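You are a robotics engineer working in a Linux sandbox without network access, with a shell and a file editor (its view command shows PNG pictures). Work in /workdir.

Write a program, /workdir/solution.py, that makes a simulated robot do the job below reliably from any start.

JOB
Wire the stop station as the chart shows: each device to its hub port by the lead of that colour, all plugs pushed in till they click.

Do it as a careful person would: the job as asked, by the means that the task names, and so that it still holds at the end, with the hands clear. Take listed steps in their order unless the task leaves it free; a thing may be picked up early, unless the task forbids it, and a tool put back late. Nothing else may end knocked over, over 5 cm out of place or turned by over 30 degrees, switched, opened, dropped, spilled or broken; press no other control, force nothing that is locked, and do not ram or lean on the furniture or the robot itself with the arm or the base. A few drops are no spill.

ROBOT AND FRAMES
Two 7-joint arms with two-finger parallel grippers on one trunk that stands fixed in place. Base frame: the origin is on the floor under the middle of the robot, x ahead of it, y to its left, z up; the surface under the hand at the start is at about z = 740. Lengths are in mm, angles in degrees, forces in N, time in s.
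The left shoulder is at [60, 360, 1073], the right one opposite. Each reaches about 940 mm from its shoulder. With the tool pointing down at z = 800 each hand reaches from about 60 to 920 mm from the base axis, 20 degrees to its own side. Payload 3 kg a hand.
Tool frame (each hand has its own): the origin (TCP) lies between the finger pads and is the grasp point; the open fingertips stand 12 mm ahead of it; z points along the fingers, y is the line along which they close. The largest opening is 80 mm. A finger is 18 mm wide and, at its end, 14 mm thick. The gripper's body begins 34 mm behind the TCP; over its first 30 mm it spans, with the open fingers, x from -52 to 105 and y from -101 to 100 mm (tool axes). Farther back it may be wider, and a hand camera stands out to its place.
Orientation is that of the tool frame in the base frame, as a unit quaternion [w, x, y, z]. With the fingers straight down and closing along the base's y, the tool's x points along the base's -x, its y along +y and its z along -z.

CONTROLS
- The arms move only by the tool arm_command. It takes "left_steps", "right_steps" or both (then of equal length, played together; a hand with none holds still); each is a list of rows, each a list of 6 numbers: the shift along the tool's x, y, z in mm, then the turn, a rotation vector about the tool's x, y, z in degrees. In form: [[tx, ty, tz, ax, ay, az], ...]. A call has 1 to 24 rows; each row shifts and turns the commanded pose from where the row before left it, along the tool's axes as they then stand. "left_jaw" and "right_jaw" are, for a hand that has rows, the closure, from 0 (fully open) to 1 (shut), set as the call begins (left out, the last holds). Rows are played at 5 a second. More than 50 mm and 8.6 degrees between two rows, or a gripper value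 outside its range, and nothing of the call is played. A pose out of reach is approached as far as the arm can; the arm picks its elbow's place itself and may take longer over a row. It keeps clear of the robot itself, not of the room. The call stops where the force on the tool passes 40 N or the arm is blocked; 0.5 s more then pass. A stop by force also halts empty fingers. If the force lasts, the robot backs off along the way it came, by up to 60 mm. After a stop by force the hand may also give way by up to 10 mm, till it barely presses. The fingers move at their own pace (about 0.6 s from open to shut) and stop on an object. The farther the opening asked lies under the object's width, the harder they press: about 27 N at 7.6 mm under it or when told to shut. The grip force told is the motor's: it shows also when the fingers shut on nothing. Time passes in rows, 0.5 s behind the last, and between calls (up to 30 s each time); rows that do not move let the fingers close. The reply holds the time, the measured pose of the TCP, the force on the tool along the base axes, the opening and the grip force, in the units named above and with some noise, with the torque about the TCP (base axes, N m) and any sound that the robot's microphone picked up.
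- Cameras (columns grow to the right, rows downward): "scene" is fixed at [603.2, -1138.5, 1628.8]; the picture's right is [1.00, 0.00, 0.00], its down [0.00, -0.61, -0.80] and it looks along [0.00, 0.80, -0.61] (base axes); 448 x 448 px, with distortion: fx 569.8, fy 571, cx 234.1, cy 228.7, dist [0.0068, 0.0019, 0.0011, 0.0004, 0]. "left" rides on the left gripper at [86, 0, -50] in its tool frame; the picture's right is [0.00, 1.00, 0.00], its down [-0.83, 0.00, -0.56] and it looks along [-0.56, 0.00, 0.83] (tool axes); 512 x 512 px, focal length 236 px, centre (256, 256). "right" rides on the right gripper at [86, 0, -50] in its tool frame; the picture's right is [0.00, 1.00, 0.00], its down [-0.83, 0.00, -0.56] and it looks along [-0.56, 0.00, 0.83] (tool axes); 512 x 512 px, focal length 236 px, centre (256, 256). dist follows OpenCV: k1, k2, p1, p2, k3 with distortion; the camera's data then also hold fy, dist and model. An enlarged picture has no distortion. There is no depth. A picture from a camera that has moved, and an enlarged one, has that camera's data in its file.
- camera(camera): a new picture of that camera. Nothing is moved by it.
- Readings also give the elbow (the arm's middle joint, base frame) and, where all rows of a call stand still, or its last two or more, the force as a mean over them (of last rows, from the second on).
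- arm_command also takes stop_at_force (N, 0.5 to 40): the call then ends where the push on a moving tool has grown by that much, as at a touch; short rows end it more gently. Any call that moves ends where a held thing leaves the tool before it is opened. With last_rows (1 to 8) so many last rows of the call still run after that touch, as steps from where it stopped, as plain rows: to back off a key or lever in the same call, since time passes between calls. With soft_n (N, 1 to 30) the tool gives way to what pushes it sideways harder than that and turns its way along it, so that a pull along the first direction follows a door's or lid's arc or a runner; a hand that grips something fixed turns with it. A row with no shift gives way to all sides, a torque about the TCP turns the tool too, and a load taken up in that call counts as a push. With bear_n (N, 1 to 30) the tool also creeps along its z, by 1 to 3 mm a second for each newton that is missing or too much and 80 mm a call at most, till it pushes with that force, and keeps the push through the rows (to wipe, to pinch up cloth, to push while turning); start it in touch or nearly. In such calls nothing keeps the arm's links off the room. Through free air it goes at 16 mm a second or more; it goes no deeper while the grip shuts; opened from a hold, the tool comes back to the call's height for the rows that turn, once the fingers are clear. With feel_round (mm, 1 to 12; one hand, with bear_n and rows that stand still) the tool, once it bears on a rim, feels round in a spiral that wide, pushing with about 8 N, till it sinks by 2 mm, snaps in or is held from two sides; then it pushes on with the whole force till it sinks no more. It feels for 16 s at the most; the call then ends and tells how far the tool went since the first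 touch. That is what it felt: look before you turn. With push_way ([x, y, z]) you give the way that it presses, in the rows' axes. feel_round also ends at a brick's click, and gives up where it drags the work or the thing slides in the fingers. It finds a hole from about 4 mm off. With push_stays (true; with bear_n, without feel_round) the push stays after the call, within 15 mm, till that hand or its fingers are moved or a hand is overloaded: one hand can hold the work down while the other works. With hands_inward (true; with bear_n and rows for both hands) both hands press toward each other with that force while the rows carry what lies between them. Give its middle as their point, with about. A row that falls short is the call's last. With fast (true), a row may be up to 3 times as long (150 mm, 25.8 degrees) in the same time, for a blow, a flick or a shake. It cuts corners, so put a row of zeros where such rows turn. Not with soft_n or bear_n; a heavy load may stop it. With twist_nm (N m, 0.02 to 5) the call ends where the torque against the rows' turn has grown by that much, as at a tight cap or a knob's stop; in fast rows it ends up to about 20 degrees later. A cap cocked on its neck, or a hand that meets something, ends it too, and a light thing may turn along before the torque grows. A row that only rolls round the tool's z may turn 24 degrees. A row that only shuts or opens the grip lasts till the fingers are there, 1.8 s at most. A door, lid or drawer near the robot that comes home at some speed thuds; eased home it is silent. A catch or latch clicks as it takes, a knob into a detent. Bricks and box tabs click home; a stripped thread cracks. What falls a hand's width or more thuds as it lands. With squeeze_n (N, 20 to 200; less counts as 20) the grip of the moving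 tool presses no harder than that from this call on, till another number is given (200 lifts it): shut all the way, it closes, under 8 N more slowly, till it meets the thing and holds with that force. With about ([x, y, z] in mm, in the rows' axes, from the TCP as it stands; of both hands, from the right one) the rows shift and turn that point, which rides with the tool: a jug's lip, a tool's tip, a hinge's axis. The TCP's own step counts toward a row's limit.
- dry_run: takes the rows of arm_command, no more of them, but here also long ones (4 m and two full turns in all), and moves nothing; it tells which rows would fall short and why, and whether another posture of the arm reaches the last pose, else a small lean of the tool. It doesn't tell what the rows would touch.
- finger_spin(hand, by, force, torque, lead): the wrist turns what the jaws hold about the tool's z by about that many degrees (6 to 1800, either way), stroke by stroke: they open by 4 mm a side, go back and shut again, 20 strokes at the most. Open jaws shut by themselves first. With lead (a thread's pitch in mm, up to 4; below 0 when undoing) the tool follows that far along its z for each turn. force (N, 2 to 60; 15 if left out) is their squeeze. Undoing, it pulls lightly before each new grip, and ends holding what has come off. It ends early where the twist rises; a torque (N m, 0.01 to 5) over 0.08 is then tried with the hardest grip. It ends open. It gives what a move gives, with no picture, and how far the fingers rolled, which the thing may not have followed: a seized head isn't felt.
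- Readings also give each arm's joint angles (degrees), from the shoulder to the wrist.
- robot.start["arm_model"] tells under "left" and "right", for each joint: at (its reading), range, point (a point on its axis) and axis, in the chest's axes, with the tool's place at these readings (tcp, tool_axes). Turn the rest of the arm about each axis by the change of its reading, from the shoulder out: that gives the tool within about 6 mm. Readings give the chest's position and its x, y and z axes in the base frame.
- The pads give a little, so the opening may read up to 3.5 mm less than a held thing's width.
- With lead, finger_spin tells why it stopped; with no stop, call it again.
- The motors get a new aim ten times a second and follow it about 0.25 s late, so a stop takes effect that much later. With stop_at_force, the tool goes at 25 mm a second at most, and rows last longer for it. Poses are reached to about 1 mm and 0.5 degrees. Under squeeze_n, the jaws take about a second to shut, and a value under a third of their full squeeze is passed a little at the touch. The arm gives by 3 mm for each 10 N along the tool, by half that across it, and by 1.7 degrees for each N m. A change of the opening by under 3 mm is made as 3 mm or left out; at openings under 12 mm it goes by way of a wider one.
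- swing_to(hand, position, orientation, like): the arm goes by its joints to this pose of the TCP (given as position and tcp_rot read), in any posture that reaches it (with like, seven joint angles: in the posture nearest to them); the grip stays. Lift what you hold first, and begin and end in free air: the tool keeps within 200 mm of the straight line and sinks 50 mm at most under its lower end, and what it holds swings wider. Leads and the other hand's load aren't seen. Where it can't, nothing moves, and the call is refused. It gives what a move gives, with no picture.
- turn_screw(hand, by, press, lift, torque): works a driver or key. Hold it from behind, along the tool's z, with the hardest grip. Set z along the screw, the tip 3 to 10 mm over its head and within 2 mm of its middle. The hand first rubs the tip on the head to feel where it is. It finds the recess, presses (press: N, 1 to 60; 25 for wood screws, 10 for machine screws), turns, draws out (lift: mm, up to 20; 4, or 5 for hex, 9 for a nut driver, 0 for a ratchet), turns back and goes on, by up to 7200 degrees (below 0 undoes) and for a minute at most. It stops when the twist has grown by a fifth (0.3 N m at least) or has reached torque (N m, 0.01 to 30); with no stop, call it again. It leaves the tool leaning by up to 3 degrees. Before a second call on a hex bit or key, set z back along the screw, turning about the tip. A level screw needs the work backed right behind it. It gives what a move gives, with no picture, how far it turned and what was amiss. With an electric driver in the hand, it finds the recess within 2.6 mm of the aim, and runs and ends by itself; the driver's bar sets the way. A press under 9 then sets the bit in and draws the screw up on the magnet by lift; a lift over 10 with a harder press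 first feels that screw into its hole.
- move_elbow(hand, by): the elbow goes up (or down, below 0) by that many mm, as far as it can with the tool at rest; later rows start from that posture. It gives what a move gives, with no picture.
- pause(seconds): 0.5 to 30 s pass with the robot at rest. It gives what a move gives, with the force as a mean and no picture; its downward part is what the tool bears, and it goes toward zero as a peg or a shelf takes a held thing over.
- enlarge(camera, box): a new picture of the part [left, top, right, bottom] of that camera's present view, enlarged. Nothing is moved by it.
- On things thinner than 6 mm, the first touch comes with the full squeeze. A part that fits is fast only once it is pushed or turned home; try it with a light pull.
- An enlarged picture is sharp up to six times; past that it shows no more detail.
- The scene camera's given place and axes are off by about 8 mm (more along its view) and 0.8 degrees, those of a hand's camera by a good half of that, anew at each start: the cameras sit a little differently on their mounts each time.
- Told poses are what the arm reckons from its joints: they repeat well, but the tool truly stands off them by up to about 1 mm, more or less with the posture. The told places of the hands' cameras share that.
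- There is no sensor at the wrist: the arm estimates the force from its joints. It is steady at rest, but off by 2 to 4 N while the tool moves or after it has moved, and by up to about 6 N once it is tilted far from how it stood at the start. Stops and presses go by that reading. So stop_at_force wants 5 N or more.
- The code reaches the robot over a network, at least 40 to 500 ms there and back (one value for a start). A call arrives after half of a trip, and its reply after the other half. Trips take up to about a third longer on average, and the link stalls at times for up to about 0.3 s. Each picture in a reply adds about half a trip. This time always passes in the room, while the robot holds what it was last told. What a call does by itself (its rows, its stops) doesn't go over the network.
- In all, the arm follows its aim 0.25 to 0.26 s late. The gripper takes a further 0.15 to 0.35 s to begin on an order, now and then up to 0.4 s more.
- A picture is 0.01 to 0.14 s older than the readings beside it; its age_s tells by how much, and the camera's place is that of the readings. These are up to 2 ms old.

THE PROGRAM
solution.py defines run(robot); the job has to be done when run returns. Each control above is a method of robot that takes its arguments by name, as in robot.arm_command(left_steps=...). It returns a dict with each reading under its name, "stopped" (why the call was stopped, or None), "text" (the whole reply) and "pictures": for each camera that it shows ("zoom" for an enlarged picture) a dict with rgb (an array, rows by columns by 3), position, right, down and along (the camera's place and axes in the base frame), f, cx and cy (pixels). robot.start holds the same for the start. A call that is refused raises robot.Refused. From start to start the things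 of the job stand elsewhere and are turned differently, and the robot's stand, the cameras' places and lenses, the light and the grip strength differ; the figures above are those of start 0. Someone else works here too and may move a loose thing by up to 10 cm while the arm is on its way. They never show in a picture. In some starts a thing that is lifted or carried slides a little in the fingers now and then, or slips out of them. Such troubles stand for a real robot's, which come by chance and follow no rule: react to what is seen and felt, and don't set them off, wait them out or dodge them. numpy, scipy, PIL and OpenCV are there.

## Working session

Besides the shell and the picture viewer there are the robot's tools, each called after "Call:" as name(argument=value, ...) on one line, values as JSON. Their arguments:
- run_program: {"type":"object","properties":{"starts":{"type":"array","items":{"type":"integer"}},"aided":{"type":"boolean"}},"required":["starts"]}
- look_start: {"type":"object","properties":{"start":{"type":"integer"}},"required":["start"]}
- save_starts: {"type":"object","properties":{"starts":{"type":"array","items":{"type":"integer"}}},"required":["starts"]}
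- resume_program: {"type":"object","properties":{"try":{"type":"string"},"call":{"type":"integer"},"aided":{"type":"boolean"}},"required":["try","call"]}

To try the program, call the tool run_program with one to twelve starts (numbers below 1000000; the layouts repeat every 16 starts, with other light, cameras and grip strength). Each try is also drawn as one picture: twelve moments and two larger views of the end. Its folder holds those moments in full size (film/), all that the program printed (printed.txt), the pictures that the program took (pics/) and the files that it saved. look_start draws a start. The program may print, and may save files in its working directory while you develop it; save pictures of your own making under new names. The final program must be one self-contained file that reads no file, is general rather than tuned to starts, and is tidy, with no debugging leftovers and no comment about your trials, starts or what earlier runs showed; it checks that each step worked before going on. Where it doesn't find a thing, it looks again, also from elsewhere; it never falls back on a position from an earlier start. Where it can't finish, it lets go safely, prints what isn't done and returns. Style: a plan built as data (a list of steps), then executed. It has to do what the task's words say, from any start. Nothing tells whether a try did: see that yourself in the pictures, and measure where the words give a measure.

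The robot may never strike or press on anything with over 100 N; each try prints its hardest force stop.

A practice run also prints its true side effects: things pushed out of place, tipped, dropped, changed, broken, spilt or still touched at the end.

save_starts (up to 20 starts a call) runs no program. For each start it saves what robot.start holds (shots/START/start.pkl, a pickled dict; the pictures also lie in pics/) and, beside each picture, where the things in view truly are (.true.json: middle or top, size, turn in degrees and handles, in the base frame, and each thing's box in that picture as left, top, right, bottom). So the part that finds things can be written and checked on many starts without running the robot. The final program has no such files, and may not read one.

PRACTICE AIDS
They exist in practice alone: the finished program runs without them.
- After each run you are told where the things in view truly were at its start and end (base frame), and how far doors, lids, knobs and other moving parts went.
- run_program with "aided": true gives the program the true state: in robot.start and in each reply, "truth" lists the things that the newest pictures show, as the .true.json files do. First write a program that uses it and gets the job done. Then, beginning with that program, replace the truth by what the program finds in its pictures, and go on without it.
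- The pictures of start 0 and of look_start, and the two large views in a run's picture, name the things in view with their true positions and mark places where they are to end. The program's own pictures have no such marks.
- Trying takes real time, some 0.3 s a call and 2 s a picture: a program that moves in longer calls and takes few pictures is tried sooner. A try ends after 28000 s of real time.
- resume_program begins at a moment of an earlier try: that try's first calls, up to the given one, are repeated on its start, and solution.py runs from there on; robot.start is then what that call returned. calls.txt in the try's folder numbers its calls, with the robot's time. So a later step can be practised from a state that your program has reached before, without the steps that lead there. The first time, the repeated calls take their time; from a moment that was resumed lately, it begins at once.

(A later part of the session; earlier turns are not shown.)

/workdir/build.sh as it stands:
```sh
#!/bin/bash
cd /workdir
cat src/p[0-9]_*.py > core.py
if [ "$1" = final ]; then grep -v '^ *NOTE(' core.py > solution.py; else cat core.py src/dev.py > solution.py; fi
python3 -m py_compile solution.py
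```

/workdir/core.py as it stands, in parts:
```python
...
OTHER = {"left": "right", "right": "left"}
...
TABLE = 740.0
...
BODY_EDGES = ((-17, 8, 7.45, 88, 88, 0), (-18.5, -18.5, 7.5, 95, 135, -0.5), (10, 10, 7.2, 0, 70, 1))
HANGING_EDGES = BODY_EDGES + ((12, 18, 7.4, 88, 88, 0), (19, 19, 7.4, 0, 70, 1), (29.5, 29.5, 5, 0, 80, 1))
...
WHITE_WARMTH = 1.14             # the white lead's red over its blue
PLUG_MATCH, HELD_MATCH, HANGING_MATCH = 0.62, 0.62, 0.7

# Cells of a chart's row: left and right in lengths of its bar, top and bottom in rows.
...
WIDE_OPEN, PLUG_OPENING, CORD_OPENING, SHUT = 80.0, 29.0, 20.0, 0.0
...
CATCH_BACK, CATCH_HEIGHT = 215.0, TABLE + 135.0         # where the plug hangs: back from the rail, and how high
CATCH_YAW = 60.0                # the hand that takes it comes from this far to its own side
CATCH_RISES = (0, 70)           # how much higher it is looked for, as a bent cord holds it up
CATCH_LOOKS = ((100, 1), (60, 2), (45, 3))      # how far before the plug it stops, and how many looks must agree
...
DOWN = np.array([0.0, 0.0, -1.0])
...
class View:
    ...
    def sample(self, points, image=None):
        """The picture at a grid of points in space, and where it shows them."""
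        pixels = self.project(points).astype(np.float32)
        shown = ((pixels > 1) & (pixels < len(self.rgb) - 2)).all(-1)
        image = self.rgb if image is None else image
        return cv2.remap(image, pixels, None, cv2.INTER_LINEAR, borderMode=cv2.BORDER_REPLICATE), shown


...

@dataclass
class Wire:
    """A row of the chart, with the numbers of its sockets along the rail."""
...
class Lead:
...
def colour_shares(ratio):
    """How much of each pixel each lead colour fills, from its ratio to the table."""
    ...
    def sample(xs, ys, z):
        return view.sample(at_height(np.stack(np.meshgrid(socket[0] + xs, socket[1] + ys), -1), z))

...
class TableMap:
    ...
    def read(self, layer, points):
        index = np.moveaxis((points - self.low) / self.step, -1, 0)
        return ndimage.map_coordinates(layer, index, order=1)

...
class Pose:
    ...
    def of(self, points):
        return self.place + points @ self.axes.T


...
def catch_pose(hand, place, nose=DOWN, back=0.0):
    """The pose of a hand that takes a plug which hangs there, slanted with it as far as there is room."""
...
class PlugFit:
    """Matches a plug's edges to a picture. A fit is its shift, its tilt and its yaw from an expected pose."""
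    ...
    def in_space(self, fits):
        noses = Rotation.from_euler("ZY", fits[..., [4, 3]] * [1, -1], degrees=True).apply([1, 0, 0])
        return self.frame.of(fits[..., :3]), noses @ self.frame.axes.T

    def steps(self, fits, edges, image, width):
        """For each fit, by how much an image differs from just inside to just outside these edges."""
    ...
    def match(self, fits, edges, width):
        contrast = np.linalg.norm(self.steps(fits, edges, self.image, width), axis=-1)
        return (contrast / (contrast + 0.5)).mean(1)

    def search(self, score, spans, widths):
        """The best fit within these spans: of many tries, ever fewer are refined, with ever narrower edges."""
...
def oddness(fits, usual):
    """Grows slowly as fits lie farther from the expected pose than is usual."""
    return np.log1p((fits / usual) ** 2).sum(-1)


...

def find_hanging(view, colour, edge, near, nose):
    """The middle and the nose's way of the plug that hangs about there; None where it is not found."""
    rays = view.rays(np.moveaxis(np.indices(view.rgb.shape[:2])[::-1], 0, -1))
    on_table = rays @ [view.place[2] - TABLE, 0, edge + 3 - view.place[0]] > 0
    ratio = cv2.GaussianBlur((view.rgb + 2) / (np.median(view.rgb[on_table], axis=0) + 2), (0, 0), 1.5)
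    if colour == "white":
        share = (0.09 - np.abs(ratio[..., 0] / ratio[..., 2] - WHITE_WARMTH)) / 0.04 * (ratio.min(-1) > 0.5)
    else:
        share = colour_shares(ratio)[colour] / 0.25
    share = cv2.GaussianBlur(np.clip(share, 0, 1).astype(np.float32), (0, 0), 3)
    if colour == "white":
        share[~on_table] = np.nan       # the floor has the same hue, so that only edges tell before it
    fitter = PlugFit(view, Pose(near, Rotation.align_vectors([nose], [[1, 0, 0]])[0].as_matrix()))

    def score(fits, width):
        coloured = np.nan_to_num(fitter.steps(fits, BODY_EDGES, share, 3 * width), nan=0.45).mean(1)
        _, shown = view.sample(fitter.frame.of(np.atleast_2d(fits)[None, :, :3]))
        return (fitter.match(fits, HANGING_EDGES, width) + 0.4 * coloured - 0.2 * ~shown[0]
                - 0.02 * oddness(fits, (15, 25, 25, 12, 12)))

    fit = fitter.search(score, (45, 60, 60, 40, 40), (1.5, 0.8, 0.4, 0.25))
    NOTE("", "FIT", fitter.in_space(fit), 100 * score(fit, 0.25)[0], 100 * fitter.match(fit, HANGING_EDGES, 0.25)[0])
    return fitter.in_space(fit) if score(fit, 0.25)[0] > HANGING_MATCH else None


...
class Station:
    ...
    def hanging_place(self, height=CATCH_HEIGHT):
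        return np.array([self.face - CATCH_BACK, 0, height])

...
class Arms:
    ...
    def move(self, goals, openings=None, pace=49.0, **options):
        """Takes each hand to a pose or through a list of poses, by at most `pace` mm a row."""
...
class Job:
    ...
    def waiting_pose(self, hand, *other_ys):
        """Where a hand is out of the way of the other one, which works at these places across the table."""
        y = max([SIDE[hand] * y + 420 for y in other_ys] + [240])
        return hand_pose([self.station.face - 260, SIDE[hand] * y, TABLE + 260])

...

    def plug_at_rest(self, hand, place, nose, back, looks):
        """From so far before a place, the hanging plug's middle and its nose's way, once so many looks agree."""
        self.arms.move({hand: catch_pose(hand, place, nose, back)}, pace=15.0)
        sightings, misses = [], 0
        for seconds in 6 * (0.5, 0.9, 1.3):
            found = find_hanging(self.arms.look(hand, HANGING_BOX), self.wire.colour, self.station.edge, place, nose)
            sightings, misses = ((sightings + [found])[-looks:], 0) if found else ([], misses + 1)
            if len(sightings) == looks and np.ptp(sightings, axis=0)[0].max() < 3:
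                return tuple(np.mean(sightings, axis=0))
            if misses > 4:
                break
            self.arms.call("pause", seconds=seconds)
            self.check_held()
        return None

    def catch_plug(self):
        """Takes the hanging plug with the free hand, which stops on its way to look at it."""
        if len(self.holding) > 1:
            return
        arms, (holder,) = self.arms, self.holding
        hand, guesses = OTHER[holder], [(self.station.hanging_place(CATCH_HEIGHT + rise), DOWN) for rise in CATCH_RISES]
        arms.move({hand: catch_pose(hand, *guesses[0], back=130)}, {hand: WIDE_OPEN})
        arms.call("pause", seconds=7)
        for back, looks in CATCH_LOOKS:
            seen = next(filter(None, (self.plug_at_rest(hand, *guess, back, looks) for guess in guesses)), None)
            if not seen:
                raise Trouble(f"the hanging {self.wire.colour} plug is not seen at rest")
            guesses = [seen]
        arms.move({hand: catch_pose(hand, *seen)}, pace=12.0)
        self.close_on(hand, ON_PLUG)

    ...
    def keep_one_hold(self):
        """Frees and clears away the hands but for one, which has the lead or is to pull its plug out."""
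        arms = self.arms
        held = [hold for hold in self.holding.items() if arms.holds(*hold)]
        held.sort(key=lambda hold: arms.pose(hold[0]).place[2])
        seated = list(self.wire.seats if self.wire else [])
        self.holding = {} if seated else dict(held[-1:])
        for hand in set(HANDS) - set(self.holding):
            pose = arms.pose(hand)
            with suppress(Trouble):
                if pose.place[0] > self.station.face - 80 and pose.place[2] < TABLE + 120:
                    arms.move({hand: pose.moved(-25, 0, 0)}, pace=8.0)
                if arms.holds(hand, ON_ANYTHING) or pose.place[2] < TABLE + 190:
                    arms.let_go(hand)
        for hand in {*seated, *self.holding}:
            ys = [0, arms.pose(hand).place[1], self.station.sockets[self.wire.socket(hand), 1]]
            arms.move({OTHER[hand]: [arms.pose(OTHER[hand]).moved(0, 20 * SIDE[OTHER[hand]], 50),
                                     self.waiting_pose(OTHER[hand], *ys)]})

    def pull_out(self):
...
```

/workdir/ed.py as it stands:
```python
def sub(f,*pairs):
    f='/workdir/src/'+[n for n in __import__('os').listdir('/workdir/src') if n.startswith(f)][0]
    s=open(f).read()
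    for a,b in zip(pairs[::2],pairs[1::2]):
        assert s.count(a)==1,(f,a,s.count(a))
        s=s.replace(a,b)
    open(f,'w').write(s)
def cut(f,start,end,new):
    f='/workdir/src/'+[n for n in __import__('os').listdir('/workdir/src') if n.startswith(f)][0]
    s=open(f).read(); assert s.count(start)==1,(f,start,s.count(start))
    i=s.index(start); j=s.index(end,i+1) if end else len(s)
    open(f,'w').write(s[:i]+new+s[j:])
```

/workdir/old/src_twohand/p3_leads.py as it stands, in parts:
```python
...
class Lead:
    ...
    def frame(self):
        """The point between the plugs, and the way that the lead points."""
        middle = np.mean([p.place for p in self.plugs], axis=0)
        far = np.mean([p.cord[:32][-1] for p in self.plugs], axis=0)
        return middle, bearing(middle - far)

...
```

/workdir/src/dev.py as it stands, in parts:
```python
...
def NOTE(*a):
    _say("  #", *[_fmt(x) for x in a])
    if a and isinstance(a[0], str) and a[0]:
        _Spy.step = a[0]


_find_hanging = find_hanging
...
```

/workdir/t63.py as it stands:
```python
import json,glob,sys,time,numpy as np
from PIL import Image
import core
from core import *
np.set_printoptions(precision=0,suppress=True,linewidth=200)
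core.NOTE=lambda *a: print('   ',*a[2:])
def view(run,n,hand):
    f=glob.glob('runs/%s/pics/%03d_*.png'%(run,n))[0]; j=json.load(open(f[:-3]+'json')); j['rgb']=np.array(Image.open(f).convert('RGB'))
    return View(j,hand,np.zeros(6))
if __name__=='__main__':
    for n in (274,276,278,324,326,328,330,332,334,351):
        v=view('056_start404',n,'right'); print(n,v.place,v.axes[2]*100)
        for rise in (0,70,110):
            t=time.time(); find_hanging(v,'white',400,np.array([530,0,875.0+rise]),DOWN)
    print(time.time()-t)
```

View /workdir/v/s.png

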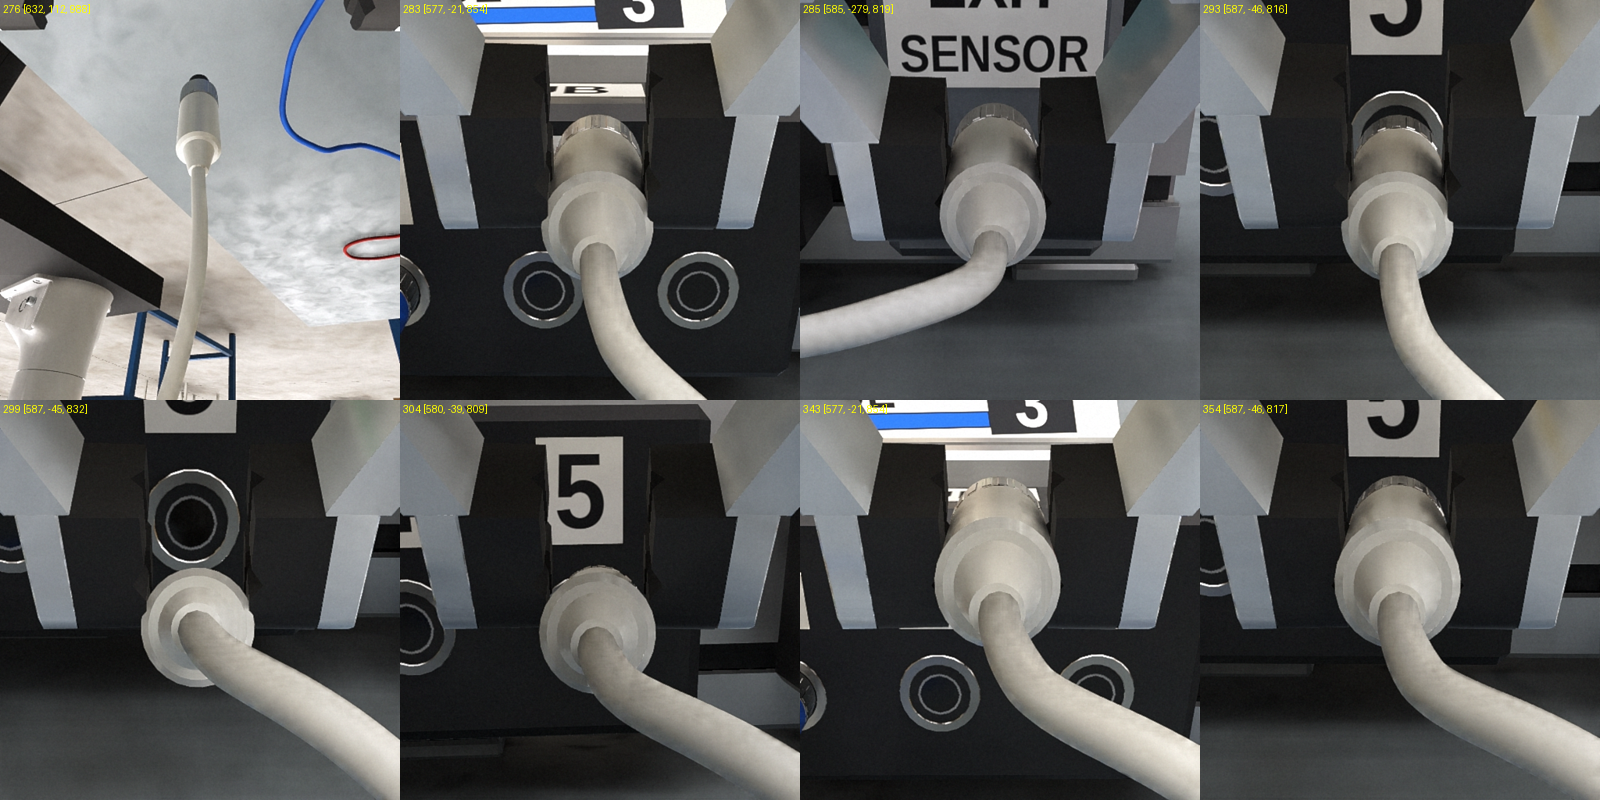

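```bash
cd /workdir && python3 - <<'E'
from ed import *
sub('p0','''PLUG_MATCH, HELD_MATCH, HANGING_MATCH = 0.62, 0.62, 0.7
''','''PLUG_MATCH, HELD_MATCH, HANGING_MATCH, SURE_MATCH = 0.62, 0.62, 0.7, 0.86
''')
cut('p4','def find_hanging(','@dataclass\nclass Station','''def hanging_share(view, colour, edge):
    """How much of each pixel shows a lead's colour, judged by the table's."""
    rays = view.rays(np.moveaxis(np.indices(view.rgb.shape[:2])[::-1], 0, -1))
    on_table = rays @ [view.place[2] - TABLE, 0, edge + 3 - view.place[0]] > 0
    ratio = cv2.GaussianBlur((view.rgb + 2) / (np.median(view.rgb[on_table], axis=0) + 2), (0, 0), 1.5)
    if colour == "white":
        share = (0.09 - np.abs(ratio[..., 0] / ratio[..., 2] - WHITE_WARMTH)) / 0.04 * (ratio.min(-1) > 0.5)
    else:
        share = colour_shares(ratio)[colour] / 0.25
    share = cv2.GaussianBlur(np.clip(share, 0, 1).astype(np.float32), (0, 0), 3)
    if colour == "white":
        share[~on_table] = np.nan       # the floor has the same hue, so that only edges tell before it
    return share


def fit_hanging(view, share, near, nose):
    """The best match of a plug that hangs about there, with its middle and its nose's way."""
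    fitter = PlugFit(view, Pose(near, Rotation.align_vectors([nose], [[1, 0, 0]])[0].as_matrix()))

    def score(fits, width):
        coloured = np.nan_to_num(fitter.steps(fits, BODY_EDGES, share, 3 * width), nan=0.45).mean(1)
        _, shown = view.sample(fitter.frame.of(np.atleast_2d(fits)[None, :, :3]))
        return (fitter.match(fits, HANGING_EDGES, width) + 0.4 * coloured - 0.2 * ~shown[0]
                - 0.02 * oddness(fits, (15, 25, 25, 12, 12)))

    fit = fitter.search(score, (45, 60, 60, 40, 40), (1.5, 0.8, 0.4, 0.25))
    NOTE("", "FIT", fitter.in_space(fit), 100 * score(fit, 0.25)[0], 100 * fitter.match(fit, HANGING_EDGES, 0.25)[0])
    return score(fit, 0.25)[0], fitter.in_space(fit)


def find_hanging(view, colour, edge, guesses):
    """The plug's middle and its nose's way, or None. The later guesses are tried while the match is doubtful."""
    share, best = hanging_share(view, colour, edge), (HANGING_MATCH, None)
    for guess in guesses:
        if best[0] < SURE_MATCH:
            best = max(best, fit_hanging(view, share, *guess), key=lambda result: result[0])
    return best[1]


''')
sub('p6','''    def plug_at_rest(self, hand, place, nose, back, looks):
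        """From so far before a place, the hanging plug's middle and its nose's way, once so many looks agree."""
        self.arms.move({hand: catch_pose(hand, place, nose, back)}, pace=15.0)
''','''    def plug_at_rest(self, hand, guesses, back, looks):
        """From so far before the first guess, the plug's middle and its nose's way, once so many looks agree."""
        self.arms.move({hand: catch_pose(hand, *guesses[0], back)}, pace=15.0)
''','''self.wire.colour, self.station.edge, place, nose)''','''self.wire.colour, self.station.edge, guesses)''',
'''        hand, guesses = OTHER[holder], [(self.station.hanging_place(CATCH_HEIGHT + rise), DOWN) for rise in CATCH_RISES]
        arms.move({hand: catch_pose(hand, *guesses[0], back=130)}, {hand: WIDE_OPEN})
''','''        usual, high = ((self.station.hanging_place(CATCH_HEIGHT + rise), DOWN) for rise in (0, CATCH_RISE))
        hand, searches = OTHER[holder], [[usual], [high]]
        arms.move({hand: catch_pose(hand, *usual, back=130)}, {hand: WIDE_OPEN})
''','''            seen = next(filter(None, (self.plug_at_rest(hand, *guess, back, looks) for guess in guesses)), None)
''','''            seen = next(filter(None, (self.plug_at_rest(hand, guesses, back, looks) for guesses in searches)), None)
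''','''            guesses = [seen]
''','''            searches = [[seen, high]]
''','''                                     self.waiting_pose(OTHER[hand], *ys)]})
''','''                                     self.waiting_pose(OTHER[hand], *ys)]}, pace=25.0, stop_at_force=20)
''')
sub('p0','''CATCH_RISES = (0, 70)           # how much higher it is looked for, as a bent cord holds it up''','''CATCH_RISE = 70.0               # how much higher it is also looked for, as a bent cord holds it up''')
s=open('src/dev.py').read()
s=s.replace('def find_hanging(view, colour, edge, near, nose):\n    found = _find_hanging(view, colour, edge, near, nose)','def find_hanging(view, colour, edge, guesses):\n    near, nose = guesses[0]\n    found = _find_hanging(view, colour, edge, guesses)')
open('src/dev.py','w').write(s)
E
./build.sh final && awk 'length>120{print FILENAME": "FNR}' solution.py; cat > t65.py <<'E'
import numpy as np, core, time
from core import *
from t63 import view
np.set_printoptions(precision=1,suppress=True,linewidth=200)
core.NOTE=lambda *a: print('      ',*a[2:])
usual,high=[(np.array([530,0,875.0+r]),DOWN) for r in (0,70)]
for a,b in ((274,276),(274,278),(324,326),(324,332),(351,353),(394,396)):
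    seen=find_hanging(view('056_start404',a,'right'),'white',400,[usual]); print(a,seen)
    print(b,find_hanging(view('056_start404',b,'right'),'white',400,[seen,high]))
E
python3 t65.py
```

```text
       (array([497.3,  67.7, 877. ]), array([-0.4,  0.7, -0.6])) 83.01967307057332 79.90676
274 (array([497.3,  67.7, 877. ]), array([-0.4,  0.7, -0.6]))
       (array([482.4,  63.3, 885.7]), array([-0.6,  0.7, -0.4])) 91.8643811401455 76.83592
276 (array([482.4,  63.3, 885.7]), array([-0.6,  0.7, -0.4]))
       (array([497.3,  67.7, 877. ]), array([-0.4,  0.7, -0.6])) 83.01967307057332 79.90676
274 (array([497.3,  67.7, 877. ]), array([-0.4,  0.7, -0.6]))
       (array([485.3,  59.5, 887.4]), array([-0.6,  0.7, -0.4])) 91.70196602235704 77.05847
278 (array([485.3,  59.5, 887.4]), array([-0.6,  0.7, -0.4]))
       (array([497.5,  51.4, 878.4]), array([-0.4,  0.7, -0.6])) 83.70018279724243 79.78958
324 (array([497.5,  51.4, 878.4]), array([-0.4,  0.7, -0.6]))
       (array([472.1,  61.4, 914.9]), array([-0.6,  0.7, -0.3])) 86.35263207871489 74.655304
326 (array([472.1,  61.4, 914.9]), array([-0.6,  0.7, -0.3]))
       (array([497.5,  51.4, 878.4]), array([-0.4,  0.7, -0.6])) 83.70018279724243 79.78958
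324 (array([497.5,  51.4, 878.4]), array([-0.4,  0.7, -0.6]))
       (array([466.2,  70.1, 915. ]), array([-0.5,  0.7, -0.5])) 88.92369055535987 74.937935
332 (array([466.2,  70.1, 915. ]), array([-0.5,  0.7, -0.5]))
       (array([537.7, -66.3, 875.6]), array([-0.1, -0.1, -1. ])) 94.38228810138808 73.55719
351 (array([537.7, -66.3, 875.6]), array([-0.1, -0.1, -1. ]))
       (array([553.6, -32. , 868.6]), array([ 0., -0., -1.])) 97.57541973011044 75.99243
353 (array([553.6, -32. , 868.6]), array([ 0., -0., -1.]))
       (array([519.8,  32. , 885.5]), array([-0.3, -0. , -0.9])) 86.05605795807215 75.45568
394 (array([519.8,  32. , 885.5]), array([-0.3, -0. , -0.9]))
       (array([519.4,  32.2, 884.5]), array([-0.3,  0. , -0.9])) 84.30773151168732 71.71303
       (array([484.7, -15.6, 944.2]), array([-0.3, -0.3, -0.9])) 77.49744383717389 68.03072
396 (array([519.4,  32.2, 884.5]), array([-0.3,  0. , -0.9]))
```

```bash
cd /workdir && python3 - <<'E'
from ed import *
sub('p0','''PLUG_MATCH, HELD_MATCH, HANGING_MATCH, SURE_MATCH = 0.62, 0.62, 0.7, 0.86
''','''PLUG_MATCH, HELD_MATCH, HANGING_MATCH = 0.62, 0.62, 0.7
''')
cut('p4','def find_hanging(','@dataclass\nclass Station','''def find_hanging(view, colour, edge, guesses):
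    """The middle and the nose's way of the plug that hangs about as one of the guesses; None if it is not found."""
    share = hanging_share(view, colour, edge)
    match, plug = max((fit_hanging(view, share, *guess) for guess in guesses), key=lambda result: result[0])
    return plug if match > HANGING_MATCH else None


''')
sub('p6','''            searches = [[seen, high]]
''','''            slanted = seen[1] @ DOWN < 0.8      # so looks also a plug that hangs high, with only its tip in view
            searches = [[seen, high] if slanted else [seen]]
''')
E
./build.sh final && awk 'length>120{print FILENAME": "FNR}' solution.py; python3 t65.py | grep -v '^   '; sed -n '/def plug_at_rest/,/def put_cord_down/p' solution.py; python3 - <<'E'
import glob,re,numpy as np
out=[]
for f in sorted(glob.glob('/workdir/runs/04[239]_*/trace.txt')+glob.glob('/workdir/runs/05[23]_*/trace.txt')):
    for l in open(f):
        if 'FIT' in l:
            n=[float(x) for x in re.findall(r'-?\d+\.?\d*',l.split('FIT')[1])]
            if n[6]>70: out.append((n[5],f[14:26]))
z=np.array([o[0] for o in out]); print(len(z),(z>-0.85).sum(),sorted(set(o[1] for o in out if o[0]>-0.85)))
E
```

```text
274 (array([497.3,  67.7, 877. ]), array([-0.4,  0.7, -0.6]))
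276 (array([538.2,  -5.9, 943.2]), array([-0. ,  0.1, -1. ]))
274 (array([497.3,  67.7, 877. ]), array([-0.4,  0.7, -0.6]))
278 (array([538.9,  -7.6, 944. ]), array([-0. ,  0.1, -1. ]))
324 (array([497.5,  51.4, 878.4]), array([-0.4,  0.7, -0.6]))
326 (array([540.4,   2.6, 943.2]), array([ 0. ,  0.1, -1. ]))
324 (array([497.5,  51.4, 878.4]), array([-0.4,  0.7, -0.6]))
332 (array([539.7, -10. , 942.6]), array([-0.,  0., -1.]))
351 (array([537.7, -66.3, 875.6]), array([-0.1, -0.1, -1. ]))
353 (array([553.6, -32. , 868.6]), array([ 0., -0., -1.]))
394 (array([519.8,  32. , 885.5]), array([-0.3, -0. , -0.9]))
396 (array([519.4,  32.2, 884.5]), array([-0.3,  0. , -0.9]))
    def plug_at_rest(self, hand, guesses, back, looks):
        """From so far before the first guess, the plug's middle and its nose's way, once so many looks agree."""
        self.arms.move({hand: catch_pose(hand, *guesses[0], back)}, pace=15.0)
        sightings, misses = [], 0
        for seconds in 6 * (0.5, 0.9, 1.3):
            found = find_hanging(self.arms.look(hand, HANGING_BOX), self.wire.colour, self.station.edge, guesses)
            sightings, misses = ((sightings + [found])[-looks:], 0) if found else ([], misses + 1)
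            if len(sightings) == looks and np.ptp(sightings, axis=0)[0].max() < 3:
                return tuple(np.mean(sightings, axis=0))
            if misses > 4:
                break
            self.arms.call("pause", seconds=seconds)
            self.check_held()
        return None

    def catch_plug(self):
        """Takes the hanging plug with the free hand, which stops on its way to look at it."""
        if len(self.holding) > 1:
            return
        arms, (holder,) = self.arms, self.holding
        usual, high = ((self.station.hanging_place(CATCH_HEIGHT + rise), DOWN) for rise in (0, CATCH_RISE))
        hand, searches = OTHER[holder], [[usual], [high]]
        arms.move({hand: catch_pose(hand, *usual, back=130)}, {hand: WIDE_OPEN})
        arms.call("pause", seconds=7)
        for back, looks in CATCH_LOOKS:
            seen = next(filter(None, (self.plug_at_rest(hand, guesses, back, looks) for guesses in searches)), None)
            if not seen:
                raise Trouble(f"the hanging {self.wire.colour} plug is not seen at rest")
            slanted = seen[1] @ DOWN < 0.8      # so looks also a plug that hangs high, with only its tip in view
            searches = [[seen, high] if slanted else [seen]]
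        arms.move({hand: catch_pose(hand, *seen)}, pace=12.0)
        self.close_on(hand, ON_PLUG)

    def put_cord_down(self):
2288 1 ['053_start375']
```

```bash
cd /workdir && python3 - <<'E'
from ed import *
sub('p6','''      # so looks also a plug that hangs high, with only its tip in view''','''      # a plug that hangs high, with only its tip in view, may seem so''')
E
./build.sh final && awk 'length>120{print FILENAME": "FNR}' solution.py; grep -c "NOTE\|CATCH_RISES\|SURE_MATCH" solution.py; rm -rf old/src_058; cp -r src old/src_058; cp solution.py old/solution_058.py; diff old/solution_056.py solution.py | grep -c '^[<>]'; md5sum solution.py
```

```text
0
40
ca8046ea1cc386087b66d32883031d06  solution.py
```

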